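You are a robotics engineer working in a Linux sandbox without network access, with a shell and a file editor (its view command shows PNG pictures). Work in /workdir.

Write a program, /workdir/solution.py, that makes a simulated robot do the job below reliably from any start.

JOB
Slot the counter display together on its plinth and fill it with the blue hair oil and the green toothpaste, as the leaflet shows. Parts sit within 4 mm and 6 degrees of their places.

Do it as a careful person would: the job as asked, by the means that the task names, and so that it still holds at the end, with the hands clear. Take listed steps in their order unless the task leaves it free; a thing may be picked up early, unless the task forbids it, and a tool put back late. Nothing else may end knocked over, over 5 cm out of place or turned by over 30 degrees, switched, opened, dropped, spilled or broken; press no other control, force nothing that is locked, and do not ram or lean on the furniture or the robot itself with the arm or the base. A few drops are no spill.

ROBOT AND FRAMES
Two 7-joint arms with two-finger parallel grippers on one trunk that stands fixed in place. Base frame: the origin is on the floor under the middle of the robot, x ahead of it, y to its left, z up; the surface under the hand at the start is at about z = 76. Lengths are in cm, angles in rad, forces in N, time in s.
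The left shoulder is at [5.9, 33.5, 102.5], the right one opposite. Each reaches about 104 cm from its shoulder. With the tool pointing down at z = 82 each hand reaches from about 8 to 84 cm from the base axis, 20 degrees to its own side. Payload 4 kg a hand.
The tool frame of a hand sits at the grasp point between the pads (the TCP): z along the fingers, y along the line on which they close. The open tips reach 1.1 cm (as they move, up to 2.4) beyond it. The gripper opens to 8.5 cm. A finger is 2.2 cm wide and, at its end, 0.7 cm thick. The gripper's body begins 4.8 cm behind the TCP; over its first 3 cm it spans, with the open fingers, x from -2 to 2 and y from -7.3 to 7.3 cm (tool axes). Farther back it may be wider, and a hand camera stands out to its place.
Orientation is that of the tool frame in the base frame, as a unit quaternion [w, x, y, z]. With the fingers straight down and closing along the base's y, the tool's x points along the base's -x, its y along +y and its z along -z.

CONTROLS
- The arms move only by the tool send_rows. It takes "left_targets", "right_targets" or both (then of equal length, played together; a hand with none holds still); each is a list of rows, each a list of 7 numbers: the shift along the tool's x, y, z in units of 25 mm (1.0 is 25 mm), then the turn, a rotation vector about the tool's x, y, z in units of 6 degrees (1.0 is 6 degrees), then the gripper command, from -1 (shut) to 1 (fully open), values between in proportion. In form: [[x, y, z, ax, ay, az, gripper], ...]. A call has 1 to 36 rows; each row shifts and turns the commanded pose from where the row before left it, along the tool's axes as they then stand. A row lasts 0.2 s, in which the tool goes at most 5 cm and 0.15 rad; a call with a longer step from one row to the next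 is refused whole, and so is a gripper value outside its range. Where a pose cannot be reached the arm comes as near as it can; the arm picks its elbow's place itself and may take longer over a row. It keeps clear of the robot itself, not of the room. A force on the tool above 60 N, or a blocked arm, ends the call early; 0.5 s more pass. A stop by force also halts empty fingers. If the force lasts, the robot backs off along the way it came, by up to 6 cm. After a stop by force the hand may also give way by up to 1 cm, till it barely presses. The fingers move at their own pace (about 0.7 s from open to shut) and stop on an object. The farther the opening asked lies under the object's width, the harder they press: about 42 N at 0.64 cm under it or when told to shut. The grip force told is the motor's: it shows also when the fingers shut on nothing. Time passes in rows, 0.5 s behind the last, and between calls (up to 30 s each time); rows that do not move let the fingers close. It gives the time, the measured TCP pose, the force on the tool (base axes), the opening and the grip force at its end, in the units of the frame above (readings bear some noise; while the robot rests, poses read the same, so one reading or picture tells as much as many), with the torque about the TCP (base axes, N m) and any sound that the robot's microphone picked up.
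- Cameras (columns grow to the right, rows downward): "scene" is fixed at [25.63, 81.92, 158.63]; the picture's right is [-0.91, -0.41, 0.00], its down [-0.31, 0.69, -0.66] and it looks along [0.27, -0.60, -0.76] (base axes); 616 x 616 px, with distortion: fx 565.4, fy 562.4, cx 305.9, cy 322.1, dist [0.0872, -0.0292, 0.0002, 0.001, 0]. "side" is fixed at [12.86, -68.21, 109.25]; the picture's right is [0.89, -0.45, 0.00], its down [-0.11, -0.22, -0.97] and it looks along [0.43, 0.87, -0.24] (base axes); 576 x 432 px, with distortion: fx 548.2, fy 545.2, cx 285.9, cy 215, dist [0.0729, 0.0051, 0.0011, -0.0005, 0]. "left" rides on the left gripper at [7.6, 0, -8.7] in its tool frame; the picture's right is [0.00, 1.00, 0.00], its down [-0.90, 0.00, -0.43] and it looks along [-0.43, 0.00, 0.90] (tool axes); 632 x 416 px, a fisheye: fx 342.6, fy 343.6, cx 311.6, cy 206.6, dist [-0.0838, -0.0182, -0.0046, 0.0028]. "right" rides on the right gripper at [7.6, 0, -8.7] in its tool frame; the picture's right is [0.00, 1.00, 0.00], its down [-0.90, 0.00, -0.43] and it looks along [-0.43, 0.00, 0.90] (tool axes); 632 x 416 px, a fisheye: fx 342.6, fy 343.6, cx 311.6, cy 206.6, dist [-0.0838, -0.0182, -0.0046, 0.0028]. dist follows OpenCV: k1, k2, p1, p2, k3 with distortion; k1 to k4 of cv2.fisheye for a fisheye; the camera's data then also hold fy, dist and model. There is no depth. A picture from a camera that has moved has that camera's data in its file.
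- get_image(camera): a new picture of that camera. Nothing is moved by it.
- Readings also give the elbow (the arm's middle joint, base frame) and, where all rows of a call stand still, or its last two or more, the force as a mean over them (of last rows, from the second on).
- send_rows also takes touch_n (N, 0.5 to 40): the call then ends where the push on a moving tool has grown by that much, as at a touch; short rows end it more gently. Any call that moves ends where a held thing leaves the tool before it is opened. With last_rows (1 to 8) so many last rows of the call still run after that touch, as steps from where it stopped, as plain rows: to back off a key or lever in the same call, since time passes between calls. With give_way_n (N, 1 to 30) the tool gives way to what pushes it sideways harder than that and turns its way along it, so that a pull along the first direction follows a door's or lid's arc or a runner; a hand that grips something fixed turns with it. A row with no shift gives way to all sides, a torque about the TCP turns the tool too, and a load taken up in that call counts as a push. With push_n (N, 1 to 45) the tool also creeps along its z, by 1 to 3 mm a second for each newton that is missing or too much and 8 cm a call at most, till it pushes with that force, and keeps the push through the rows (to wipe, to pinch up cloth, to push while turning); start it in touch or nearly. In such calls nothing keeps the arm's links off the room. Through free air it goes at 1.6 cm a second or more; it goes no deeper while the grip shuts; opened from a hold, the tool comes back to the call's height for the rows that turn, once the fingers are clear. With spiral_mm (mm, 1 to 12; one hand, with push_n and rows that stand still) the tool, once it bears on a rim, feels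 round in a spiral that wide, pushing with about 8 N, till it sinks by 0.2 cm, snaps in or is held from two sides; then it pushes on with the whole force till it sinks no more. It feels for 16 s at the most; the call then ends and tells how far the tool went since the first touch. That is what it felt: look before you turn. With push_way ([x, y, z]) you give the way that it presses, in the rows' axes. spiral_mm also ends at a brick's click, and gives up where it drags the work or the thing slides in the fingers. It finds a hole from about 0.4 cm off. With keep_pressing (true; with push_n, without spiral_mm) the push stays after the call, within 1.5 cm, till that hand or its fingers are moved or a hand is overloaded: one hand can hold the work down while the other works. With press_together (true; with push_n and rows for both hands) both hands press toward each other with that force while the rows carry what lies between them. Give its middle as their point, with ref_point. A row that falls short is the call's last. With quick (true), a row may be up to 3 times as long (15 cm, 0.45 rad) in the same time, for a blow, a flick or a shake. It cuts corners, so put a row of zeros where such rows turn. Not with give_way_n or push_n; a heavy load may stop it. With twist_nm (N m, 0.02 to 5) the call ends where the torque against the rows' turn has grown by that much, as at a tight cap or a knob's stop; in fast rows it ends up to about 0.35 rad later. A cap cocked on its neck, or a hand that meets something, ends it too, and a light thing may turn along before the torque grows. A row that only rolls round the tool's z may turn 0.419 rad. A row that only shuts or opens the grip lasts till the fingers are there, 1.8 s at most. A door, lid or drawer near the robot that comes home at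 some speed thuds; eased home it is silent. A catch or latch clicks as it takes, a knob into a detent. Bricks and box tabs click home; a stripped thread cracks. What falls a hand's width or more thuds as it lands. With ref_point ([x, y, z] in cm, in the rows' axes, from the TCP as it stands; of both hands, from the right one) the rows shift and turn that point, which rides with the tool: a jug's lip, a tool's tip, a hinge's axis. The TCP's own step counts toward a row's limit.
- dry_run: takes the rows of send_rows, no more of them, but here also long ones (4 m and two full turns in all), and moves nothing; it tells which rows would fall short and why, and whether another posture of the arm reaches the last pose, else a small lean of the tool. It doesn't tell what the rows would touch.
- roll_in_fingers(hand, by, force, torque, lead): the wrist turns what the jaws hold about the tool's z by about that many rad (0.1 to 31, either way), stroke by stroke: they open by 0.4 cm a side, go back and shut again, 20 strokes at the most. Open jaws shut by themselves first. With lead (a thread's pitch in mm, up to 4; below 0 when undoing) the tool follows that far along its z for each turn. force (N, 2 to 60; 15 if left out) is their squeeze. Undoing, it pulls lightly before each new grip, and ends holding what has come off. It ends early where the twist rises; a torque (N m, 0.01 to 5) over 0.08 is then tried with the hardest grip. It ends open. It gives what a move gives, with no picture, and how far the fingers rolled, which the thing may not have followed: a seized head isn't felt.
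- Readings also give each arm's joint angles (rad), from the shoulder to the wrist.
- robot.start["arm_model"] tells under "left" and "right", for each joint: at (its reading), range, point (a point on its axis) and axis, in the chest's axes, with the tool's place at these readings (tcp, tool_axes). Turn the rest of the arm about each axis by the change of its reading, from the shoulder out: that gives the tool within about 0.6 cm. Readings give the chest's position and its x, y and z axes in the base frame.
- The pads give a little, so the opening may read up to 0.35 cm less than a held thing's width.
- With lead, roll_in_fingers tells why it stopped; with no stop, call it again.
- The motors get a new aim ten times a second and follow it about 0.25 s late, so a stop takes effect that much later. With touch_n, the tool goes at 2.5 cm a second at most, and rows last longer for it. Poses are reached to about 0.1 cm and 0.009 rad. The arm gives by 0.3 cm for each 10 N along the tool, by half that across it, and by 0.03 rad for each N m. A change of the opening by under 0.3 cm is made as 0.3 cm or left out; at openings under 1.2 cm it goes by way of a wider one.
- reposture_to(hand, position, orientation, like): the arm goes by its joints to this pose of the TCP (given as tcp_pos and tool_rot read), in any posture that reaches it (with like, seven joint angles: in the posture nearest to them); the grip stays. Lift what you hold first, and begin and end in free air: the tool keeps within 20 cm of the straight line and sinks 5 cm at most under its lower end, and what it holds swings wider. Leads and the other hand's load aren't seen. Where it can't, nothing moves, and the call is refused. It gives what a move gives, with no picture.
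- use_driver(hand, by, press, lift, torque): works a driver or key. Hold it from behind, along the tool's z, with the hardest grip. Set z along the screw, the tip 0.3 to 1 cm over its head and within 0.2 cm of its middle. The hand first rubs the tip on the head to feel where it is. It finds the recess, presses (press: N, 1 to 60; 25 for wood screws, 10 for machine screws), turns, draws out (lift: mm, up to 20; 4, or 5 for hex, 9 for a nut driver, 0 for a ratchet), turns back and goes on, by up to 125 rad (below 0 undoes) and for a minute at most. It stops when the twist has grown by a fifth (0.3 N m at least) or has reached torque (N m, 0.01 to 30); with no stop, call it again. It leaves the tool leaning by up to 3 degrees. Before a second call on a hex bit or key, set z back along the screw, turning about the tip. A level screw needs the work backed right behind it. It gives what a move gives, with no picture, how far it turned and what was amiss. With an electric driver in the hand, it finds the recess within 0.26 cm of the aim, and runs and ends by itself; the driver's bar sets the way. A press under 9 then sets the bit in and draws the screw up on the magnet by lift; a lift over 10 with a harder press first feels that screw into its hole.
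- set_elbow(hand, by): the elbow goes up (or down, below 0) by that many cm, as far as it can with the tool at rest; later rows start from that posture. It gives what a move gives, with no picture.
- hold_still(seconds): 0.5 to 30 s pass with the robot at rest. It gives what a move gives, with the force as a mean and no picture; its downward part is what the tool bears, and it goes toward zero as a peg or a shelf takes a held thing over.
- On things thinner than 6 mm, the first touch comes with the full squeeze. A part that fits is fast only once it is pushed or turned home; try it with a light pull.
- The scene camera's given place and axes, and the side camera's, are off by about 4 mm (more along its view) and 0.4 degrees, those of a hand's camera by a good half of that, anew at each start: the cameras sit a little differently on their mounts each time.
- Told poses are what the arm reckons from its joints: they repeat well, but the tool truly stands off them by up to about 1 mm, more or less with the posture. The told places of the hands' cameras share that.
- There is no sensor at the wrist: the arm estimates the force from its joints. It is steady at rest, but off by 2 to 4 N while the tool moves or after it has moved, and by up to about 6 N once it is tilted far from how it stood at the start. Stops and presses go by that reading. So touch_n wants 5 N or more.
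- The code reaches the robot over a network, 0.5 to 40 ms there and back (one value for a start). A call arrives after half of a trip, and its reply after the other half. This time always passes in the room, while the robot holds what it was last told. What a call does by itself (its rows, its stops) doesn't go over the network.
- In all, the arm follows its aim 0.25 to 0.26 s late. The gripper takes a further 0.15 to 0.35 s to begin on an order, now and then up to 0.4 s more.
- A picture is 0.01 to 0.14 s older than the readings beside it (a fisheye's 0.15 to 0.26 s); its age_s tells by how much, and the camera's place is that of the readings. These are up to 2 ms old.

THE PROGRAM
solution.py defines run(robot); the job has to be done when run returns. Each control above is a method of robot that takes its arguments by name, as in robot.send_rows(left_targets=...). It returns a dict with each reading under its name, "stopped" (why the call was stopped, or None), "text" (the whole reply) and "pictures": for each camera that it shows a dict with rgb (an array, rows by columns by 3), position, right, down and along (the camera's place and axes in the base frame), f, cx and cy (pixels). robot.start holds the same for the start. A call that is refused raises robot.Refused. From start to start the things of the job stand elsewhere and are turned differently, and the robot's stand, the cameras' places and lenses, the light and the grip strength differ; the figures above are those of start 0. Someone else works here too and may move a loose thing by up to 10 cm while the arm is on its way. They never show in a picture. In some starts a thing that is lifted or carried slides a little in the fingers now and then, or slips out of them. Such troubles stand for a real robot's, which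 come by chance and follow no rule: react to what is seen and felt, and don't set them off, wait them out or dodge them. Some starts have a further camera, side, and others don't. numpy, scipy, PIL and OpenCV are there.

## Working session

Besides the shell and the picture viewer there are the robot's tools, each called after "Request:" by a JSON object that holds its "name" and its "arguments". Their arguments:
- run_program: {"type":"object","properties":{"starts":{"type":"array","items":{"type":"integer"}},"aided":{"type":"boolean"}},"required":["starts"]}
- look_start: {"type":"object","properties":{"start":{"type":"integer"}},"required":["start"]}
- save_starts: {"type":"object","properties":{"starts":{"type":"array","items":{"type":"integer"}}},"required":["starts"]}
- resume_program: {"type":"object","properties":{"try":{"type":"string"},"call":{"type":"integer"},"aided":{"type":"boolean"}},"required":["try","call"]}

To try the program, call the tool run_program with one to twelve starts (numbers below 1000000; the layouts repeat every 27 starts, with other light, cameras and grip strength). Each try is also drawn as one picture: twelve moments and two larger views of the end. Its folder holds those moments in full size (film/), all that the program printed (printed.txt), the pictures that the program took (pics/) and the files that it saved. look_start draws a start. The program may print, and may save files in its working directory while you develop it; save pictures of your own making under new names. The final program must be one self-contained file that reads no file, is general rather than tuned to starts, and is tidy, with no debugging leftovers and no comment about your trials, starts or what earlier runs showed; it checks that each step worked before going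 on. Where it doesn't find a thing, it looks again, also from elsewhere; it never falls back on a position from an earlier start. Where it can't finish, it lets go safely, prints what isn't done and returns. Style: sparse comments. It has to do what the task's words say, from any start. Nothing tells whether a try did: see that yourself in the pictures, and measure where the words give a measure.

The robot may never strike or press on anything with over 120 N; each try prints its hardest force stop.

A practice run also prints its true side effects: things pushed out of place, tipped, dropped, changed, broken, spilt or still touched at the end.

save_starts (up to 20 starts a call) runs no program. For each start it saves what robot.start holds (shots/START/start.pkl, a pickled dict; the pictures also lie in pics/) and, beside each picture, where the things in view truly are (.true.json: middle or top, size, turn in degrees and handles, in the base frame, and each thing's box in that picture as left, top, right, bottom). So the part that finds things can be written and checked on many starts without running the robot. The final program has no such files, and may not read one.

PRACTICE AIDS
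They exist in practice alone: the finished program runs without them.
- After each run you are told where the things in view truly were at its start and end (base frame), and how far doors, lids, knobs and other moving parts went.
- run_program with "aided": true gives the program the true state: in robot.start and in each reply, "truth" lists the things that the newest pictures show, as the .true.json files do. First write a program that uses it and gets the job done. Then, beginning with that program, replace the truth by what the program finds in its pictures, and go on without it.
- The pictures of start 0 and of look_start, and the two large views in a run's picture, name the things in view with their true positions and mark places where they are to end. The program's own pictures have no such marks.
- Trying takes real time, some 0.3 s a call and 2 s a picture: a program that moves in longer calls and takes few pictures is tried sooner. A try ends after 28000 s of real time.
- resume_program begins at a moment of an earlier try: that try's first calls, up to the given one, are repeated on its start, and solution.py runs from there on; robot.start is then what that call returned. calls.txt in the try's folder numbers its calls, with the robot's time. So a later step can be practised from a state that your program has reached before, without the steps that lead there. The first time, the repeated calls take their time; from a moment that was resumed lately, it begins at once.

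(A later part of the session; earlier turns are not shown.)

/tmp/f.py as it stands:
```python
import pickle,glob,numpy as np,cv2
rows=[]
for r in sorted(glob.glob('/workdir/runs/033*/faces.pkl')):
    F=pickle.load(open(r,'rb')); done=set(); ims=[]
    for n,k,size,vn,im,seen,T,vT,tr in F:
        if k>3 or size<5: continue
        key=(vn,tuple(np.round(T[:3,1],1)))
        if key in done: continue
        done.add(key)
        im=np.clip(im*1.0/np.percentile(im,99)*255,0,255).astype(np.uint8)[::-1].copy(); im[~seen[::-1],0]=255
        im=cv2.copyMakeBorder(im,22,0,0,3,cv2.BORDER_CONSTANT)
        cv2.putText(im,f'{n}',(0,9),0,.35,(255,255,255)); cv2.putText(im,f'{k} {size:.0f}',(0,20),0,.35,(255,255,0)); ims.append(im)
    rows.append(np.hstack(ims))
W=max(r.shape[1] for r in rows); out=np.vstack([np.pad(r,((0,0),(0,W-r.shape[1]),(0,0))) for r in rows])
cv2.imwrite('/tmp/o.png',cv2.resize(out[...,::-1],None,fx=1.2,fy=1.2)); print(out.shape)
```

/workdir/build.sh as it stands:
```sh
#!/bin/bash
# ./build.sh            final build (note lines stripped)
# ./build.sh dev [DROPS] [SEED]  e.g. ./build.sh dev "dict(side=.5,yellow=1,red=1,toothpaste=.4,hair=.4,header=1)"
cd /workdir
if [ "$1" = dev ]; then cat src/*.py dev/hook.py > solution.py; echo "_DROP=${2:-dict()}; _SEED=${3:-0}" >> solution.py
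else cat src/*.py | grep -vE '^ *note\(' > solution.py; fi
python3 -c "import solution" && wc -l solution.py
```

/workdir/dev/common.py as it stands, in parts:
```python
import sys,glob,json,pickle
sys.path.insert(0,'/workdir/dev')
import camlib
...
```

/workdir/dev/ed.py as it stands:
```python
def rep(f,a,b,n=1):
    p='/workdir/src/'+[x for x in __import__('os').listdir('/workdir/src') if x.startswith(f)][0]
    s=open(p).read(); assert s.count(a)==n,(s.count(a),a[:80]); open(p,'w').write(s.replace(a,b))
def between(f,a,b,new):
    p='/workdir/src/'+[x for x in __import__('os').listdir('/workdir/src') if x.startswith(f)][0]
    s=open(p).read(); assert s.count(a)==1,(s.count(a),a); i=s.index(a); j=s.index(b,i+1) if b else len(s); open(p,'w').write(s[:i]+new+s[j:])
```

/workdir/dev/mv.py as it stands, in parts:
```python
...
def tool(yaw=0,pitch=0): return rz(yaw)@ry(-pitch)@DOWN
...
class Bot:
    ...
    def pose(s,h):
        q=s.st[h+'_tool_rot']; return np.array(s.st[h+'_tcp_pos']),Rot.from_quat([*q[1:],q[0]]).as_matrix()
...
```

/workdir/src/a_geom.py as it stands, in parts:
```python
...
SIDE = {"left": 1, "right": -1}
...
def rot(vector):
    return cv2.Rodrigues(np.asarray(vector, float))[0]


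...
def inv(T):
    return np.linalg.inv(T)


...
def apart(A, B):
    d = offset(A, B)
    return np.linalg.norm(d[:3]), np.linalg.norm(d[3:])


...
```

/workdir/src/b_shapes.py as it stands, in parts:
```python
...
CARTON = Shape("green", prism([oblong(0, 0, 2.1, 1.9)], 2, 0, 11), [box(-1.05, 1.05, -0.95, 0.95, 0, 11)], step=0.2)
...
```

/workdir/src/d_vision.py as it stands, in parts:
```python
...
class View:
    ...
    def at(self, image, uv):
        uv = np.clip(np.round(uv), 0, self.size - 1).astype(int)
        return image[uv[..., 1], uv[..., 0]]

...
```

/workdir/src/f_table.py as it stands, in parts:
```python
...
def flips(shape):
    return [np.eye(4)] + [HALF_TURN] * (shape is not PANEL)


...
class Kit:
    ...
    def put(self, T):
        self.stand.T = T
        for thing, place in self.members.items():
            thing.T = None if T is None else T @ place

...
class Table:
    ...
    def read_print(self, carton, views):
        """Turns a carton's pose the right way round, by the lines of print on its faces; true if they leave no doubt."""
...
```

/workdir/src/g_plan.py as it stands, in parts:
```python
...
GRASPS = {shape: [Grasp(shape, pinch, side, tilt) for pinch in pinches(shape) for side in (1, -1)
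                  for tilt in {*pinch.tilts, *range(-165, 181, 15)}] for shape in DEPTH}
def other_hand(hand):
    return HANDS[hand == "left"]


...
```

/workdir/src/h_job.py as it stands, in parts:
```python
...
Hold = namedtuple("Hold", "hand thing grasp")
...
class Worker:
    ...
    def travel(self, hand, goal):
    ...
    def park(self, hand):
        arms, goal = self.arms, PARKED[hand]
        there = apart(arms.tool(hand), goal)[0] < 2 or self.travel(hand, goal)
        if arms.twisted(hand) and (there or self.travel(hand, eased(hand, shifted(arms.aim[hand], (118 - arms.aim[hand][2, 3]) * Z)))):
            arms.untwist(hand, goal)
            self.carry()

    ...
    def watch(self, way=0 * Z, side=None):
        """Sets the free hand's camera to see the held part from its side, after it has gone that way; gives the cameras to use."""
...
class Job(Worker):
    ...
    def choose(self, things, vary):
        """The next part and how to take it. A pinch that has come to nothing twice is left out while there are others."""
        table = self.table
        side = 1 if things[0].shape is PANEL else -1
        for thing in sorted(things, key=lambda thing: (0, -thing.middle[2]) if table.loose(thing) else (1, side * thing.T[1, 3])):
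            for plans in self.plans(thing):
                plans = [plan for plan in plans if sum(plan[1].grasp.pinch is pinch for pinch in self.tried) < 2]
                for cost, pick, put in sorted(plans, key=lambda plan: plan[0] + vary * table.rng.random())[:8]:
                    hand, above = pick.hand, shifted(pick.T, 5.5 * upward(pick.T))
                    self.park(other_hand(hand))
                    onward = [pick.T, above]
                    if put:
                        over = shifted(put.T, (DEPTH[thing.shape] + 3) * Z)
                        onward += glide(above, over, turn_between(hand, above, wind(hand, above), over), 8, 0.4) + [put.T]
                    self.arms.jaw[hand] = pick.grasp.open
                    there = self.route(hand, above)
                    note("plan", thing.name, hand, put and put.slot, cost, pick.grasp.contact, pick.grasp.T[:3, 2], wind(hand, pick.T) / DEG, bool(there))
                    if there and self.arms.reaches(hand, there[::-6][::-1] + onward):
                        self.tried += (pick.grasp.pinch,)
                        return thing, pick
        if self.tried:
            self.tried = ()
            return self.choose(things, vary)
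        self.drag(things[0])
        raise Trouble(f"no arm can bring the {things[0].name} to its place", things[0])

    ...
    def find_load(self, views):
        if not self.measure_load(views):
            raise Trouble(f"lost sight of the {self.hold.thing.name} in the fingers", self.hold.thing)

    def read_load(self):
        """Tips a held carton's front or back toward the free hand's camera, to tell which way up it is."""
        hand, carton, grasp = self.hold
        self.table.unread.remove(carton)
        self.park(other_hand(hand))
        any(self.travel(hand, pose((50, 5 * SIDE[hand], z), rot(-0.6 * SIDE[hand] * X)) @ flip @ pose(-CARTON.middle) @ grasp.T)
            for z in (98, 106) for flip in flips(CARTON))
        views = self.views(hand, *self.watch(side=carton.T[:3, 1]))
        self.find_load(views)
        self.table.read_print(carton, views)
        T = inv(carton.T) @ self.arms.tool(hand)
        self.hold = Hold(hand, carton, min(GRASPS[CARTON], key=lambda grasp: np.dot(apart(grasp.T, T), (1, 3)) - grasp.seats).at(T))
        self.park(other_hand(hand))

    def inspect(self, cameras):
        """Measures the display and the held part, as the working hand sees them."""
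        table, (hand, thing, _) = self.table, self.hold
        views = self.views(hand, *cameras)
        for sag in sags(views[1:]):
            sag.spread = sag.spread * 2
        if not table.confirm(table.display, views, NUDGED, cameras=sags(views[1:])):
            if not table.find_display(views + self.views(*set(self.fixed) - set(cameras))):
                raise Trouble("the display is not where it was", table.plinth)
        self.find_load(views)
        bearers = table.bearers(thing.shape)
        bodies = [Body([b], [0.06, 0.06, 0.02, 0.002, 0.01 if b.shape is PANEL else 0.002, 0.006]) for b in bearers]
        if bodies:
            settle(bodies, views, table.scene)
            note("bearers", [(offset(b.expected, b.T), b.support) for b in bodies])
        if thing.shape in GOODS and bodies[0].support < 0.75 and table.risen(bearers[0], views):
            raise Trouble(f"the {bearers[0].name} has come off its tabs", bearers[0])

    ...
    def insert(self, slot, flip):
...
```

Request:
{"name": "run_program", "arguments": {"starts": [135,147,160,166], "aided": true}}

```text
start 135: the program ran to its end; ended at 1536 s after 1007 calls; force stops 0; side effects: none; picture: runs/034_start135/film.png
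truly, at the start (base frame, cm): display plinth middle [48.3, 18.1, 77.1], turned 161.0 degrees; blue side panel middle [54.1, 48.0, 84.8], turned -102.0 degrees; blue side panel middle [52.4, 40.2, 84.8], turned -102.0 degrees; red shelf middle [41.9, -12.6, 77.8], turned -82.0 degrees; yellow shelf middle [49.4, -11.5, 77.8], turned -82.0 degrees; header card middle [36.5, 47.8, 80.2], turned -96.0 degrees; blue hair oil bottle middle [62.2, -2.2, 81.8], turned -101.0 degrees; green toothpaste carton middle [68.1, -3.4, 82.1], turned -101.0 degrees; blue hair oil bottle middle [61.3, -6.9, 81.8], turned -101.0 degrees; green toothpaste carton middle [67.2, -8.1, 82.1], turned -101.0 degrees; blue hair oil bottle middle [60.4, -11.6, 81.8], turned -101.0 degrees; green toothpaste carton middle [66.3, -12.8, 82.1], turned -101.0 degrees; blue hair oil bottle middle [59.4, -16.4, 81.8], turned -101.0 degrees; green toothpaste carton middle [65.3, -17.5, 82.1], turned -101.0 degrees; blue hair oil bottle middle [58.5, -21.1, 81.8], turned -101.0 degrees; green toothpaste carton middle [64.4, -22.2, 82.1], turned -101.0 degrees
truly, at the end (base frame, cm): display plinth middle [48.3, 18.1, 77.1], turned 161.0 degrees; blue side panel middle [58.5, 14.5, 84.8], turned -19.0 degrees; blue side panel middle [38.1, 21.5, 84.8], turned -19.0 degrees; red shelf middle [47.3, 14.8, 81.4], turned -19.0 degrees; yellow shelf middle [48.9, 19.6, 83.4], turned -19.0 degrees; header card middle [50.0, 22.9, 92.8], turned 161.0 degrees; blue hair oil bottle middle [54.4, 12.4, 83.4], turned -19.0 degrees; green toothpaste carton middle [55.9, 17.1, 83.7], turned -19.0 degrees; blue hair oil bottle middle [50.9, 13.6, 83.4], turned 160.0 degrees; green toothpaste carton middle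 [52.4, 18.4, 83.7], turned 161.0 degrees; blue hair oil bottle middle [47.2, 14.7, 83.4], turned -19.0 degrees; green toothpaste carton middle [48.9, 19.7, 83.7], turned 161.0 degrees; blue hair oil bottle middle [43.6, 16.1, 83.4], turned -20.0 degrees; green toothpaste carton middle [45.3, 20.9, 83.7], turned -20.0 degrees; blue hair oil bottle middle [40.2, 17.2, 83.4], turned -19.0 degrees; green toothpaste carton middle [41.7, 22.1, 83.7], turned -19.0 degrees
237: the toothpaste carton slipped out of the fingers
412: the toothpaste carton slipped out of the fingers
516: the toothpaste carton slipped out of the fingers
718: the hair oil bottle slipped out of the fingers
placed 15 worst [.26 1.00]

start 147: the program ran to its end; ended at 1692 s after 1100 calls; force stops 0; side effects: none; picture: runs/034_start147/film.png
truly, at the start (base frame, cm): display plinth middle [54.9, 23.9, 77.1], turned -86.0 degrees; blue side panel middle [52.9, 50.7, 84.8], turned -87.0 degrees; blue side panel middle [53.3, 42.7, 84.8], turned -87.0 degrees; red shelf middle [41.0, -6.7, 77.8], turned -90.0 degrees; yellow shelf middle [48.6, -6.6, 77.8], turned -90.0 degrees; header card middle [36.7, 54.4, 80.2], turned -87.0 degrees; blue hair oil bottle middle [56.8, 2.5, 81.8], turned -92.0 degrees; green toothpaste carton middle [62.8, 2.4, 82.1], turned -92.0 degrees; blue hair oil bottle middle [56.7, -2.3, 81.8], turned -92.0 degrees; green toothpaste carton middle [62.7, -2.4, 82.1], turned -92.0 degrees; blue hair oil bottle middle [56.6, -7.1, 81.8], turned -92.0 degrees; green toothpaste carton middle [62.6, -7.2, 82.1], turned -92.0 degrees; blue hair oil bottle middle [56.5, -11.9, 81.8], turned -92.0 degrees; green toothpaste carton middle [62.5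, -12.0, 82.1], turned -92.0 degrees; blue hair oil bottle middle [56.3, -16.7, 81.8], turned -92.0 degrees; green toothpaste carton middle [62.3, -16.8, 82.1], turned -92.0 degrees
truly, at the end (base frame, cm): display plinth middle [54.9, 23.8, 77.1], turned -86.0 degrees; blue side panel middle [54.3, 34.6, 84.8], turned -87.0 degrees; blue side panel middle [55.6, 13.1, 84.8], turned -86.0 degrees; red shelf middle [51.6, 23.6, 81.4], turned -86.0 degrees; yellow shelf middle [56.6, 23.9, 83.4], turned -87.0 degrees; header card middle [60.0, 24.1, 92.8], turned -87.0 degrees; blue hair oil bottle middle [51.1, 31.1, 83.4], turned -87.0 degrees; green toothpaste carton middle [56.1, 31.6, 83.7], turned 93.0 degrees; blue hair oil bottle middle [51.4, 27.4, 83.4], turned -86.0 degrees; green toothpaste carton middle [56.4, 27.6, 83.7], turned 93.0 degrees; blue hair oil bottle middle [51.5, 23.6, 83.4], turned -86.0 degrees; green toothpaste carton middle [56.6, 23.9, 83.7], turned 93.0 degrees; blue hair oil bottle middle [51.8, 19.7, 83.4], turned -87.0 degrees; green toothpaste carton middle [56.9, 20.1, 83.7], turned 94.0 degrees; blue hair oil bottle middle [52.1, 16.0, 83.4], turned -87.0 degrees; green toothpaste carton middle [57.1, 16.4, 83.7], turned -87.0 degrees
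342: the toothpaste carton slipped out of the fingers
450: the toothpaste carton slipped out of the fingers
689: the hair oil bottle slipped out of the fingers
785: the hair oil bottle slipped out of the fingers
870: the hair oil bottle slipped out of the fingers
964: the hair oil bottle slipped out of the fingers
placed 15 worst [.17 1.00]

start 160: the program ran to its end; ended at 1626 s after 1021 calls; force stops 0; side effects: none; picture: runs/034_start160/film.png
truly, at the start (base frame, cm): display plinth middle [55.1, 28.5, 77.1], turned -88.0 degrees; blue side panel middle [54.1, 56.4, 84.8], turned -98.0 degrees; blue side panel middle [53.0, 48.5, 84.8], turned -98.0 degrees; red shelf middle [41.9, -8.0, 77.8], turned -94.0 degrees; yellow shelf middle [49.5, -8.5, 77.8], turned -94.0 degrees; header card middle [37.1, 51.6, 80.2], turned -100.0 degrees; blue hair oil bottle middle [57.9, 6.9, 81.8], turned -86.0 degrees; green toothpaste carton middle [63.9, 7.3, 82.1], turned -86.0 degrees; blue hair oil bottle middle [58.3, 2.1, 81.8], turned -86.0 degrees; green toothpaste carton middle [64.3, 2.5, 82.1], turned -86.0 degrees; blue hair oil bottle middle [58.6, -2.7, 81.8], turned -86.0 degrees; green toothpaste carton middle [64.6, -2.3, 82.1], turned -86.0 degrees; blue hair oil bottle middle [58.9, -7.5, 81.8], turned -86.0 degrees; green toothpaste carton middle [64.9, -7.0, 82.1], turned -86.0 degrees; blue hair oil bottle middle [59.3, -12.2, 81.8], turned -86.0 degrees; green toothpaste carton middle [65.3, -11.8, 82.1], turned -86.0 degrees
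truly, at the end (base frame, cm): display plinth middle [55.0, 28.5, 77.1], turned -88.0 degrees; blue side panel middle [54.6, 39.3, 84.8], turned -88.0 degrees; blue side panel middle [55.4, 17.7, 84.8], turned -88.0 degrees; red shelf middle [51.7, 28.4, 81.4], turned -88.0 degrees; yellow shelf middle [56.8, 28.5, 83.4], turned -88.0 degrees; header card middle [60.1, 28.7, 92.8], turned -88.0 degrees; blue hair oil bottle middle [51.4, 36.0, 83.4], turned -88.0 degrees; green toothpaste carton middle [56.6, 36.3, 83.7], turned 92.0 degrees; blue hair oil bottle middle [51.7, 32.1, 83.4], turned -88.0 degrees; green toothpaste carton middle [56.6, 32.3, 83.7], turned 92.0 degrees; blue hair oil bottle middle [51.6, 28.3, 83.4], turned -88.0 degrees; green toothpaste carton middle [56.7, 28.4, 83.7], turned 92.0 degrees; blue hair oil bottle middle [51.9, 24.5, 83.4], turned -88.0 degrees; green toothpaste carton middle [56.8, 24.7, 83.7], turned 91.0 degrees; blue hair oil bottle middle [51.9, 20.8, 83.4], turned -88.0 degrees; green toothpaste carton middle [57.0, 20.9, 83.7], turned -88.0 degrees
251: the toothpaste carton slipped out of the fingers
342: the toothpaste carton slipped out of the fingers
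440: the toothpaste carton slipped out of the fingers
661: the hair oil bottle slipped out of the fingers
696: the hair oil bottle slipped out of the fingers
829: the hair oil bottle slipped out of the fingers
placed 15 worst [.25 1.00]

start 166: the program ran to its end; ended at 1295 s after 859 calls; force stops 0; side effects: none; picture: runs/034_start166/film.png
truly, at the start (base frame, cm): display plinth middle [47.9, 27.2, 77.1], turned -169.0 degrees; blue side panel middle [52.9, 59.9, 84.8], turned -81.0 degrees; blue side panel middle [54.2, 52.0, 84.8], turned -81.0 degrees; red shelf middle [40.3, 0.1, 77.8], turned -85.0 degrees; yellow shelf middle [47.9, 0.7, 77.8], turned -85.0 degrees; header card middle [40.5, 55.8, 80.2], turned -87.0 degrees; blue hair oil bottle middle [57.5, 9.2, 81.8], turned -79.0 degrees; green toothpaste carton middle [63.4, 10.4, 82.1], turned -79.0 degrees; blue hair oil bottle middle [58.5, 4.5, 81.8], turned -79.0 degrees; green toothpaste carton middle [64.4, 5.7, 82.1], turned -79.0 degrees; blue hair oil bottle middle [59.4, -0.2, 81.8], turned -79.0 degrees; green toothpaste carton middle [65.3, 1.0, 82.1], turned -79.0 degrees; blue hair oil bottle middle [60.4, -4.9, 81.8], turned -79.0 degrees; green toothpaste carton middle [66.3, -3.7, 82.1], turned -79.0 degrees; blue hair oil bottle middle [61.3, -9.6, 81.8], turned -79.0 degrees; green toothpaste carton middle [67.2, -8.4, 82.1], turned -79.0 degrees
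truly, at the end (base frame, cm): display plinth middle [47.9, 27.2, 77.1], turned -169.0 degrees; blue side panel middle [58.5, 29.3, 84.8], turned 11.0 degrees; blue side panel middle [37.3, 25.2, 84.8], turned 11.0 degrees; red shelf middle [48.6, 23.9, 81.4], turned 11.0 degrees; yellow shelf middle [47.6, 28.9, 83.4], turned 11.0 degrees; header card middle [46.9, 32.2, 92.8], turned -169.0 degrees; blue hair oil bottle middle [56.0, 25.3, 83.4], turned 11.0 degrees; green toothpaste carton middle [55.1, 30.3, 83.7], turned 11.0 degrees; blue hair oil bottle middle [52.3, 24.6, 83.4], turned 11.0 degrees; green toothpaste carton middle [51.4, 29.6, 83.7], turned 12.0 degrees; blue hair oil bottle middle [48.6, 23.9, 83.4], turned 12.0 degrees; green toothpaste carton middle [47.6, 28.9, 83.7], turned 10.0 degrees; blue hair oil bottle middle [44.8, 23.2, 83.4], turned 12.0 degrees; green toothpaste carton middle [43.9, 28.2, 83.7], turned -169.0 degrees; blue hair oil bottle middle [41.1, 22.4, 83.4], turned 11.0 degrees; green toothpaste carton middle [40.2, 27.5, 83.7], turned -169.0 degrees
397: the toothpaste carton slipped out of the fingers
650: the hair oil bottle slipped out of the fingers
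placed 15 worst [.12 1.00]
```

```bash
cd /workdir; rm -rf /tmp/src_v7; cp -r src /tmp/src_v7; grep -h -E "print|wrong" runs/034*/log.txt | cut -c1-120 | awk '!s[$1 $5 $6]++' | head -70; sed -i 's/033/034/' /tmp/f.py; python3 /tmp/f.py
```

```text
[294 t466 p77] print [1.81 1.01 1.20 1.01] | T 50.0 4.9 98.1 y0 t34 d[-.04 .14 -.13] 0.1 myt35
[355 t549 p99] print [1.09 1.00 1.06 1.00] | T 50.0 -5.0 97.9 y0 t34 d[-.03 -.01 .07] -0.4 myt34
[626 t962 p162] print [1.33 1.12 1.30 1.06] | T 50.1 -5.0 97.9 y0 t34 d[.00 -.01 .06] -0.7 myt34
[243 t368 p64] print [1.57 1.01 1.26 .95] | T 50.1 5.0 97.9 y0 t34 d[.09 -.08 .04] 0.5 myt34
[296 t450 p78] print [1.41 1.00 1.16 1.00] | T 50.1 4.9 98.1 y0 t35 d[.05 .07 -.06] 0.0 myt35
[394 t617 p100] print [1.39 1.00 1.18 1.00] | T 50.1 5.0 98.1 y0 t35 d[.11 .04 -.04] 0.5 myt35
[467 t726 p117] print [1.72 1.21 2.17 1.21] | T 68.7 -13.8 76.9 y-156 t90 d[.17 .07 -.07] 0.0 myt90
[467 t726 p117] print [2.20 1.21 1.69 1.21] | T 68.7 -13.8 76.9 y-156 t90 d[.17 .07 -.07] 0.0 myt90
[467 t726 p117] FORCED wrong way up
[523 t833 p129] print [1.08 .93 1.29 .93] | T 50.2 5.0 98.0 y1 t145 d[.09 -.03 -.06] 0.1 myt145
[598 t946 p147] print [1.55 1.00 1.37 1.00] | T 50.1 5.0 98.1 y0 t35 d[.03 .09 -.08] -0.1 myt35
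[297 t482 p79] print [1.71 1.00 1.48 1.00] | T 50.1 5.1 98.0 y0 t34 d[-.03 -.08 .04] 0.8 myt34
[396 t652 p101] print [1.39 1.00 1.22 1.00] | T 50.0 5.0 98.1 y-1 t35 d[.04 .10 -.04] -0.1 myt35
[498 t827 p124] print [1.43 1.00 1.17 1.00] | T 50.0 5.0 98.0 y0 t35 d[.03 .07 .06] -0.7 myt34
[553 t915 p138] print [1.41 1.00 1.28 1.00] | T 49.9 5.0 98.0 y0 t35 d[.10 .11 -.01] -0.1 myt35
[609 t1005 p152] print [1.50 1.00 1.34 1.00] | T 50.1 4.9 98.0 y0 t35 d[-.00 .10 .01] -0.0 myt35
[241 t362 p68] print [1.58 .95 1.25 .95] | T 50.1 5.1 98.0 y0 t34 d[-.01 -.04 .06] 0.8 myt34
[295 t443 p82] print [1.54 .95 1.26 .95] | T 50.2 5.1 97.9 y0 t34 d[-.00 -.07 .10] 0.7 myt34
[350 t531 p96] print [1.26 1.00 1.22 1.00] | T 50.1 5.1 97.9 y0 t35 d[-.02 -.03 .06] 0.1 myt34
[455 t707 p119] print [1.28 1.00 1.26 1.00] | T 50.1 5.1 97.9 y0 t35 d[.08 -.03 .08] 0.3 myt34
[513 t802 p133] print [1.34 1.00 1.21 1.00] | T 50.1 5.1 97.9 y0 t34 d[.04 -.03 .05] -0.0 myt35
(764, 644, 3)
```

View /tmp/o.png

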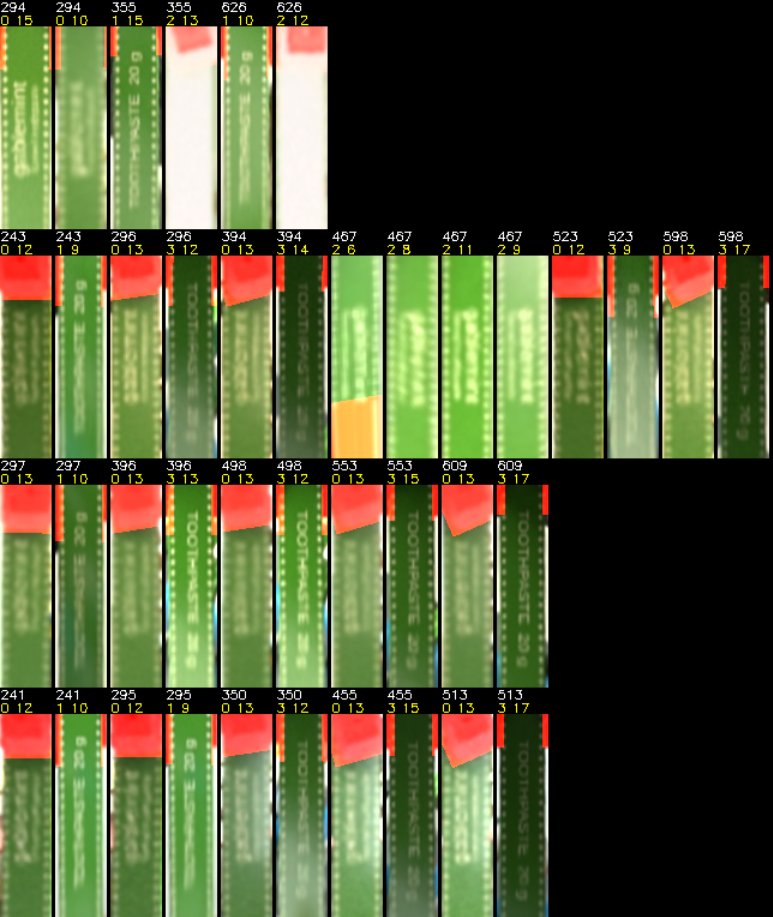

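```bash
cd /workdir && cat > /tmp/e.py <<'E'
import sys; sys.path.insert(0,'/workdir/dev')
from ed import *
between('h','''    def read_load(self):''','''    def inspect(self, cameras):''','''    def read_load(self):
        """Tips a held carton's front or back toward the free hand's camera, to tell which way up it is."""
        hand, carton, grasp = self.hold
        self.table.unread.remove(carton)
        for lean in (0.6, 0.25, 0.9):
            self.park(other_hand(hand))
            any(self.travel(hand, pose((50, 5 * SIDE[hand], z), rot(-lean * SIDE[hand] * X)) @ flip @ pose(-CARTON.middle) @ grasp.T)
                for z in (98, 106) for flip in flips(CARTON))
            views = self.views(hand, *self.watch(side=carton.T[:3, 1]))
            self.find_load(views)
            legible = self.table.read_print(carton, views)
            T = inv(carton.T) @ self.arms.tool(hand)
            self.hold = Hold(hand, carton, min(GRASPS[CARTON], key=lambda like: np.dot(apart(like.T, T), (1, 3)) - like.seats).at(T))
            if legible:
                break
        self.park(other_hand(hand))

''')
import re
s=open('/workdir/src/f_table.py').read()
s=re.sub(r' *note\("face".*\n','',s); open('/workdir/src/f_table.py','w').write(s)
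rep('h','for cost, pick, put in sorted(plans','for _, pick, put in sorted(plans')
rep('h','put and put.slot, cost, pick','put and put.slot, _, pick')
E
cat dev/ed.py; python3 /tmp/e.py; sed -n '/def read_load/,/def lower/p' src/h_job.py; sed -n 150,402p src/d_vision.py
```

```text
def rep(f,a,b,n=1):
    p='/workdir/src/'+[x for x in __import__('os').listdir('/workdir/src') if x.startswith(f)][0]
    s=open(p).read(); assert s.count(a)==n,(s.count(a),a[:80]); open(p,'w').write(s.replace(a,b))
def between(f,a,b,new):
    p='/workdir/src/'+[x for x in __import__('os').listdir('/workdir/src') if x.startswith(f)][0]
    s=open(p).read(); assert s.count(a)==1,(s.count(a),a); i=s.index(a); j=s.index(b,i+1) if b else len(s); open(p,'w').write(s[:i]+new+s[j:])
    def read_load(self):
        """Tips a held carton's front or back toward the free hand's camera, to tell which way up it is."""
        hand, carton, grasp = self.hold
        self.table.unread.remove(carton)
        for lean in (0.6, 0.25, 0.9):
            self.park(other_hand(hand))
            any(self.travel(hand, pose((50, 5 * SIDE[hand], z), rot(-lean * SIDE[hand] * X)) @ flip @ pose(-CARTON.middle) @ grasp.T)
                for z in (98, 106) for flip in flips(CARTON))
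            views = self.views(hand, *self.watch(side=carton.T[:3, 1]))
            self.find_load(views)
            legible = self.table.read_print(carton, views)
            T = inv(carton.T) @ self.arms.tool(hand)
            self.hold = Hold(hand, carton, min(GRASPS[CARTON], key=lambda like: np.dot(apart(like.T, T), (1, 3)) - like.seats).at(T))
            if legible:
                break
        self.park(other_hand(hand))

    def inspect(self, cameras):
        """Measures the display and the held part, as the working hand sees them."""
        table, (hand, thing, _) = self.table, self.hold
        views = self.views(hand, *cameras)
        for sag in sags(views[1:]):
            sag.spread = sag.spread * 2
        if not table.confirm(table.display, views, NUDGED, cameras=sags(views[1:])):
            if not table.find_display(views + self.views(*set(self.fixed) - set(cameras))):
                raise Trouble("the display is not where it was", table.plinth)
        self.find_load(views)
        bearers = table.bearers(thing.shape)
        bodies = [Body([b], [0.06, 0.06, 0.02, 0.002, 0.01 if b.shape is PANEL else 0.002, 0.006]) for b in bearers]
        if bodies:
            settle(bodies, views, table.scene)
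            note("bearers", [(offset(b.expected, b.T), b.support) for b in bodies])
        if thing.shape in GOODS and bodies[0].support < 0.75 and table.risen(bearers[0], views):
            raise Trouble(f"the {bearers[0].name} has come off its tabs", bearers[0])

    def lower(self, top, bottom):
        self.contrast = contrast(sum(sample(s, across) * self.normal[:, None, k, None] for k, s in enumerate(view.slopes)))
        paint = sample(view.colour(shape.colour), across)
        falls = -ndimage.gaussian_filter1d(paint, 2.5, axis=1, order=1, mode="nearest") * 6
        self.merit = self.contrast / (self.contrast + 12) + 0.6 * falls * self.rim[:, None]

    def motion(self, T, points):
        """Pixels across each edge for each unit of shift and turn in the frame T."""
        gain = self.gain @ T[:3, :3]
        return np.c_[gain, np.cross(apply(inv(T), points), gain)]

    def match(self, width):
        c = self.contrast
        peak = (c[:, 1:-1] >= c[:, :-2]) & (c[:, 1:-1] > c[:, 2:]) & (c[:, 1:-1] > 2.5)
        worth = peak * np.maximum(self.merit[:, 1:-1], 0.01) * np.exp(-0.5 * (self.steps[1:-1] / width) ** 2)
        rows, k = np.arange(self.count), worth.argmax(1) + 1
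        before, at, after = (c[rows, np.clip(k + d, 0, c.shape[1] - 1)] for d in (-2, 0, 2))
        self.miss = self.steps[k] + np.clip((after - before) / (2 * np.maximum(2 * at - before - after, 1e-3)), -0.5, 0.5)
        self.found = self.uv + self.miss[:, None] * self.normal
        self.trust = peak[rows, k - 1] * ramp(at, 2, 9)
        self.hit = self.trust * ramp(np.abs(self.miss) / self.zoom, 1.5, 0.7)


class Body(Unknown):
    """Things that are fitted to the pictures as one rigid whole."""

    def __init__(self, things, spread, frame=None):
        super().__init__(things[0].T if frame is None else frame, np.array(spread, float))
        self.members = [(thing, inv(self.T) @ thing.T) for thing in things]
        self.support, self.shown, self.error, self.backing = 0.0, 0.0, self.spread, np.zeros(6)

    def put(self, T):
        self.T = T
        for thing, place in self.members:
            thing.T = T @ place

    def outlines(self, views, scene, reach):
        out = []
        for thing, _ in self.members:
            if thing.shape.colour is None:
                continue
            others = Boxes(b for other in scene if other is not thing for b in other.boxes())
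            lines = [Outline(view, thing.shape, thing.T, others, reach) for view in views]
            out += [(thing, line) for line in lines if line.count >= 8]
        return out

    def grope(self, views, scene, rng):
        """Finds the best overlap of edges within the spread, by sampling from coarse to fine."""
        mean, root = offset(self.expected, self.T) / self.spread, np.eye(6) * 1.3
        for _ in range(2):
            start = mean
            lines = [line for _, line in self.outlines(views, scene, 24)]
            if not lines:
                return
            motion = np.vstack([line.motion(self.T, line.points) for line in lines]) * self.spread
            merit = np.vstack([line.merit * line.weight[:, None] for line in lines]).astype(np.float32)
            weight = np.concatenate([line.weight for line in lines])
            some = rng.permutation(len(motion))[:700]
            motion, merit = motion[some], merit[some] / weight[some].sum()
            last = merit.shape[1] - 1
            for _ in range(5):
                blur = np.clip(0.6 * np.sqrt(((motion @ root) ** 2).sum(1).mean()), 0.5, 4)
                table = ndimage.gaussian_filter1d(merit, blur, axis=1)
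                table[:, [0, -1]] = 0
                tries = mean + rng.standard_normal((700, 6)) @ root.T
                cells = np.clip((2 * (tries - start) @ motion.T + last / 2 + 0.5).astype(np.int32), 0, last)
                score = table.ravel()[cells + np.arange(len(some)) * (last + 1)].sum(1) - 0.003 * (tries ** 2).sum(1)
                best = tries[np.argsort(-score)[:35]]
                mean = best[:12].mean(0)
                root = np.linalg.cholesky((best - mean).T @ (best - mean) / len(best) + 1e-6 * np.eye(6))
            self.put(self.expected @ nudge(mean * self.spread))


def adjust(matches, unknowns, scale):
    """Robust least squares over bodies and cameras; gives the covariance."""
    slot = {id(u): slice(6 * k, 6 * k + 6) for k, u in enumerate(unknowns)}
    stiffness = np.concatenate([u.spread for u in unknowns]) ** -2.0
    for _ in range(3):
        H = np.diag(stiffness)
        g = -stiffness * np.concatenate([offset(u.expected, u.T) for u in unknowns])
        for body, thing, line in matches:
            points = apply(thing.T, line.local)
            miss = ((line.found - line.view.project(points)[0]) * line.normal).sum(1)
            weight = line.weight * line.trust / (1 + (miss / scale) ** 2) ** 2
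            camera = -line.motion(line.view.T, points)
            terms = [(slot[id(u)], J) for u, J in ((body, line.motion(body.T, points)), (line.view.mount, camera),
                                                   (line.view.sag, camera)) if id(u) in slot]
            for a, Ja in terms:
                g[a] += Ja.T @ (weight * miss)
                for b, Jb in terms:
                    H[a, b] += (Ja.T * weight) @ Jb
        step = np.linalg.solve(H, g)
        for u in unknowns:
            u.T = u.T @ nudge(step[slot[id(u)]])
            if isinstance(u, Body):
                u.put(u.T)
    return np.linalg.inv(H)


def settle(bodies, views, scene, cameras=(), widths=(2.0, 1.3, 1.0)):
    """Draws the bodies, and the given camera errors, to the nearest edges, and notes how well they then fit."""
    def matches(width):
        found = [(body, thing, line) for body in bodies for thing, line in body.outlines(views, scene, 6)]
        for _, _, line in found:
            line.match(width)
        return found

    for width in widths:
        error = np.sqrt(np.diag(adjust(matches(width), [*bodies, *cameras], width)))
    final = matches(1.0)
    for k, body in enumerate(bodies):
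        lines = [line for owner, _, line in final if owner is body]
        body.error = error[6 * k:6 * k + 6]
        body.shown = sum((line.weight * line.rim).sum() for line in lines)
        body.support = sum((line.weight * line.rim) @ line.hit for line in lines) / (body.shown + 2)
        if lines:
            stake = np.vstack([np.abs(line.motion(body.T, line.points)) * (line.weight / line.zoom)[:, None] for line in lines])
            body.backing = np.concatenate([line.hit for line in lines]) @ stake / (stake.sum(0) + 1e-6)


class Thing:
    def __init__(self, name, shape, T=None):
        self.name, self.shape, self.T = name, shape, T

    def boxes(self):
        return [] if self.T is None else moved(self.T, self.shape.boxes)

    @property
    def middle(self):
        return apply(self.T, self.shape.middle)


class Scan:
    """Where above the table the colours lie, as several views agree on it. Known things are left out."""
    CELL, CORNER = 0.5, np.array([12, -60, TABLE])

    def __init__(self, views, known):
        self.views, self.known = views, [thing for thing in known if thing.T is not None]
        self.casts = [view.cast(self.known) for view in views]
        self.paints, self.levels = {}, {}
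        self.grid = self.CORNER[:2] + self.CELL * np.dstack(np.mgrid[:176, :300])

    def sight(self, view, depth, paint, z):
        points = np.dstack([self.grid, np.full(self.grid.shape[:2], z)])
        uv, seen = view.project(points)
        seen &= np.linalg.norm(points - view.T[:3, 3], axis=-1) < view.at(depth, uv) + 0.3
        return sample(paint, uv) * np.float32(seen / 255)[..., None]

    def paint(self, view, owner, colour):
        taken = np.isin(owner, [k for k, thing in enumerate(self.known) if thing.shape.colour == colour])
        free = cv2.erode(np.float32(~taken), np.ones((9, 9)))
        filled = cv2.erode(cv2.dilate(view.colour(colour) * free, np.ones((7, 7))), np.ones((5, 5)))
        return np.uint8(255 * np.dstack([filled * free, free]))

    def level(self, colour, z):
        z = round(z * 2) / 2
        if colour not in self.paints:
            self.paints[colour] = [self.paint(view, owner, colour) for view, (_, owner) in zip(self.views, self.casts)]
        if (colour, z) not in self.levels:
            looks = np.array([self.sight(view, depth, paint, z) for view, (depth, _), paint in zip(self.views, self.casts, self.paints[colour])])
            votes, voters = looks[..., 0], looks[..., 1]
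            mean = np.expm1(np.log1p(4 * votes).sum(0) / (0.7 + voters.sum(0))) / 4
            self.levels[colour, z] = (mean * ramp(votes.sum(0), 0.5, 1.5)).astype(np.float32)
        return self.levels[colour, z]

    def volume(self, colour):
        return np.dstack([self.level(colour, TABLE + self.CELL * k) for k in range(46)])

    def spot(self, colour, near):
        """The middle of the strongest patch of a colour, by preference close to a point."""
        volume = ndimage.gaussian_filter(self.volume(colour) ** 2, 1.5)
        volume *= (0.3 + ramp(np.linalg.norm(self.grid - near[:2], axis=-1), 45, 15))[..., None]
        return self.CORNER + self.CELL * np.array(np.unravel_index(volume.argmax(), volume.shape)) if volume.max() > 0.01 else None

    def edges(self, shape, turns, middles, within):
        """For many poses at once, the share of a shape's outline that lies within so many pixels of edges."""
        some = slice(None, None, (len(shape.points) + shape.sharp.sum()) // 500 + 1)
        points, along, n1, n2 = shape.points[some] - shape.middle, shape.along[some], shape.n1[some], shape.n2[some]
        hits, counts = np.zeros((2, len(turns)))
        for view, (depth, _) in zip(self.views, self.casts):
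            if view.close_to(middles.mean(0)):
                eyes = np.float32((view.T[:3, 3] - middles)[:, None] @ turns)[:, 0]
                front1, front2 = (eyes @ np.float32(n.T) > np.float32(points * n).sum(1) for n in (n1, n2))
                k, i = np.nonzero((front1 != front2) | (shape.printed[some] & front1))
                at, way = (np.einsum("nij,nj->ni", turns[k], v[i]) for v in (points, along))
                uv, seen = view.project(at + middles[k])
                seen &= np.linalg.norm(eyes[k] - points[i], axis=1) < view.at(depth, uv) + 1
                dx, dy = (view.project(at + middles[k] + way)[0] - uv).T
                u, v = np.clip(np.round(uv), 0, view.size - 1).astype(int).T
                distance = view.edge_distance[np.round(np.arctan2(dy, dx) * 12 / np.pi).astype(int) % 12, v, u]
                hits += np.bincount(k, np.hypot(dx, dy) * np.where(seen, np.exp(-distance / within), 0.3), len(turns))
                counts += np.bincount(k, np.hypot(dx, dy), len(turns))
        return hits / (counts + 30)

    def tumble(self, shape, spot, rng, by_edges):
        """Poses, turned any way, in which a shape covers its colours round a spot; best first."""
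        volume, corners = self.volume(shape.colour), lattice(shape.boxes, 30) - shape.middle

        def score(turns, middles, count, step):
            cells = (turns @ (shape.paint[:count] - shape.middle).T + (middles - self.CORNER)[..., None]) / self.CELL
            lowest = (turns[:, 2] @ corners.T).min(1) + middles[:, 2]
            cover = ndimage.map_coordinates(volume, cells.swapaxes(0, 1), order=1).mean(1) - 0.3 * np.maximum(TABLE - lowest, 0)
            return 0.3 * cover + self.edges(shape, turns, middles, 1.5 + 4 * step) if by_edges else cover

        cells = np.argwhere(volume > 0.02)
        odds = volume[tuple(cells.T)] ** 3.0 * np.exp(-np.sum((self.CORNER + self.CELL * cells - spot) ** 2, axis=1) / 20)
        anchors = self.CORNER + self.CELL * rng.choice(cells, 40000, p=odds / odds.sum())
        turns = Rotation.from_quat(rng.standard_normal((40000, 4))).as_matrix()
        square = Rotation.create_group("O").as_matrix()[rng.integers(24, size=20000)]
        turns[::2] = Rotation.from_rotvec(rng.uniform(0, 2 * np.pi, (20000, 1)) * Z).as_matrix() @ square
        middles = anchors - (turns @ (rng.choice(shape.paint, 40000) - shape.middle)[..., None])[..., 0]
        scores = np.concatenate([score(*batch, 40, 1) for batch in zip(np.split(turns, 100), np.split(middles, 100))])
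        for keep, step in ((300, 1.0), (150, 0.5), (100, 0.25), (100, 0.1)):
            best = np.argsort(-scores)[:keep]
            turns, middles = turns[best], middles[best]
            scores = score(turns, middles, 150, step)
            for _ in range(60):
                noise = rng.standard_normal((keep, 6)) * step * (rng.random((keep, 6)) < 0.5)
                tries = turns @ Rotation.from_rotvec(0.25 * noise[:, 3:]).as_matrix(), middles + (turns @ noise[:, :3, None])[..., 0]
                new = score(*tries, 150, step)
                better = new > scores
                turns[better], middles[better], scores[better] = tries[0][better], tries[1][better], new[better]
        found = []
        for k in np.argsort(-scores):
            T = pose(middles[k] - turns[k] @ shape.middle, turns[k])
            marks = apply(T, shape.hull[::7])
            if all(np.linalg.norm(marks[:, None] - apply(other, shape.hull), axis=-1).min(1).max() > 1.2 for _, other in found):
                found.append((scores[k], T))
        return found

    def search(self, members, count, near=None, radius=15):
        """The likeliest poses on the table for a rigid group of (shape, place in the group), best first."""
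        marks = [(shape.colour, point, 1 / len(members) / len(points)) for shape, place in members
                 for points in [apply(place, shape.paint[:200 // len(members)])] for point in points]
        rows, columns = self.grid.shape[:2]
        pad = int(max(np.hypot(*point[:2]) for _, point, _ in marks) / self.CELL) + 2
        padded = {key: np.pad(self.level(key[0], TABLE + key[1] / 2), pad)
                  for key in {(colour, round(point[2] * 2)) for colour, point, _ in marks}}
        yaws = np.arange(0, 360, 4) * DEG
        scores = np.zeros((len(yaws), rows, columns), np.float32)
        for score, yaw in zip(scores, yaws):
            turn = rot(yaw * Z)
            for colour, point, share in marks:
                i, j = pad + np.round((turn @ point)[:2] / self.CELL).astype(int)
                score += np.float32(share) * padded[colour, round(point[2] * 2)][i:i + rows, j:j + columns]
        if near is not None:
            scores *= np.linalg.norm(self.grid - near[:2, 3], axis=-1) < radius
            scores[np.abs(wrap(yaws - heading(near[:3, 0]))) > 42 * DEG] = 0
        found = []
        for _ in range(count):
            k, i, j = np.unravel_index(scores.argmax(), scores.shape)
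            found.append((float(scores[k, i, j]), pose([*self.grid[i, j], TABLE], rot(yaws[k] * Z))))
            scores[np.abs(wrap(yaws - yaws[k])) < 14 * DEG, max(i - 4, 0):i + 5, max(j - 4, 0):j + 5] = 0
        return found
```

```bash
cd /workdir && ./build.sh && python3 dev/lint.py; grep -n "note" solution.py; grep -n "\.error\b" solution.py; grep -n "#" solution.py | grep -v "# -----" | cut -c1-170; sed -n 1,40p solution.py
```

```text
1994 solution.py
undefined shape in top
undefined pinch in top
undefined side in top
undefined tilt in top
odd attrs ['Refused', 'as_matrix', 'as_quat', 'as_rotvec', 'create_group', 'default_rng', 'dry_run', 'from_matrix', 'from_quat', 'from_rotvec', 'gaussian_filter', 'gaussian_filter1d', 'get_image', 'hold_still', 'islice', 'map_coordinates', 'product', 'reposture_to', 'send_rows']
unused []
unused local search {'score'}
580:    """Draws the bodies, and the given camera errors, to the nearest edges, and notes how well they then fit."""
509:        self.support, self.shown, self.error, self.backing = 0.0, 0.0, self.spread, np.zeros(6)
592:        body.error = error[6 * k:6 * k + 6]
145:SPAN = 10.8                       # grooves, shelf slots and header notches, from the middle
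148:RED_TAB, YELLOW_TAB, FORK = (-3.4, 4.6), (1.7, 6.6), (5.1, 14.0)    # y and z of the seats on a side panel
280:# what else stands on the table, with a margin, and the colours by which it is found
335:# hue and its tolerance in degrees, saturation from and to, greatest brightness against the table cloth
893:# how far a part goes down from its first touch to its seat
898:# how far a pose may be off, along and about its axes
981:        self.placed = {}          # thing: its slot in the display
982:        self.unread = set()       # cartons that may be the wrong way up
1165:        narrow = (abs(z - 5.5) < 3.25) * (abs(x) < 0.25)      # one of these reads upward and the other downward
1185:# Two faces that the pads can take, depth back from their tips; at the given tilts the part can be set in its place.
1610:# a part's spread between the pads, along the tool's axes and about its x and y
1619:    if shape is CARTON:           # it swings in the light grip at each touch, and has to be measured again
1746:            if not favour:        # among so many poses, one will always fit fairly well by chance
1833:                    if shape in GOODS:      # the touch tells their height better than the pictures do
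"""Builds the counter display and fills it, in the leaflet's order. Lengths are in cm, angles in rad."""
import copy
import itertools
from collections import namedtuple
from functools import cached_property, lru_cache, partial

import cv2
import numpy as np
from scipy import ndimage
from scipy.spatial.transform import Rotation

TABLE = 76.0
HANDS = ("left", "right")
SIDE = {"left": 1, "right": -1}
X, Y, Z = np.eye(3)
DEG = np.pi / 180


class Trouble(Exception):
    """A step went wrong; the thing, if given, may not be where it was last seen."""

    def __init__(self, words, thing=None):
        super().__init__(words)
        self.thing = thing


# ---------------------------------------------------------------- poses

def rot(vector):
    return cv2.Rodrigues(np.asarray(vector, float))[0]


def rotvec(matrix):
    return Rotation.from_matrix(matrix[:3, :3]).as_rotvec()


def pose(position=(0, 0, 0), rotation=np.eye(3)):
    T = np.eye(4)
    T[:3, :3], T[:3, 3] = rotation, position
    return T
```

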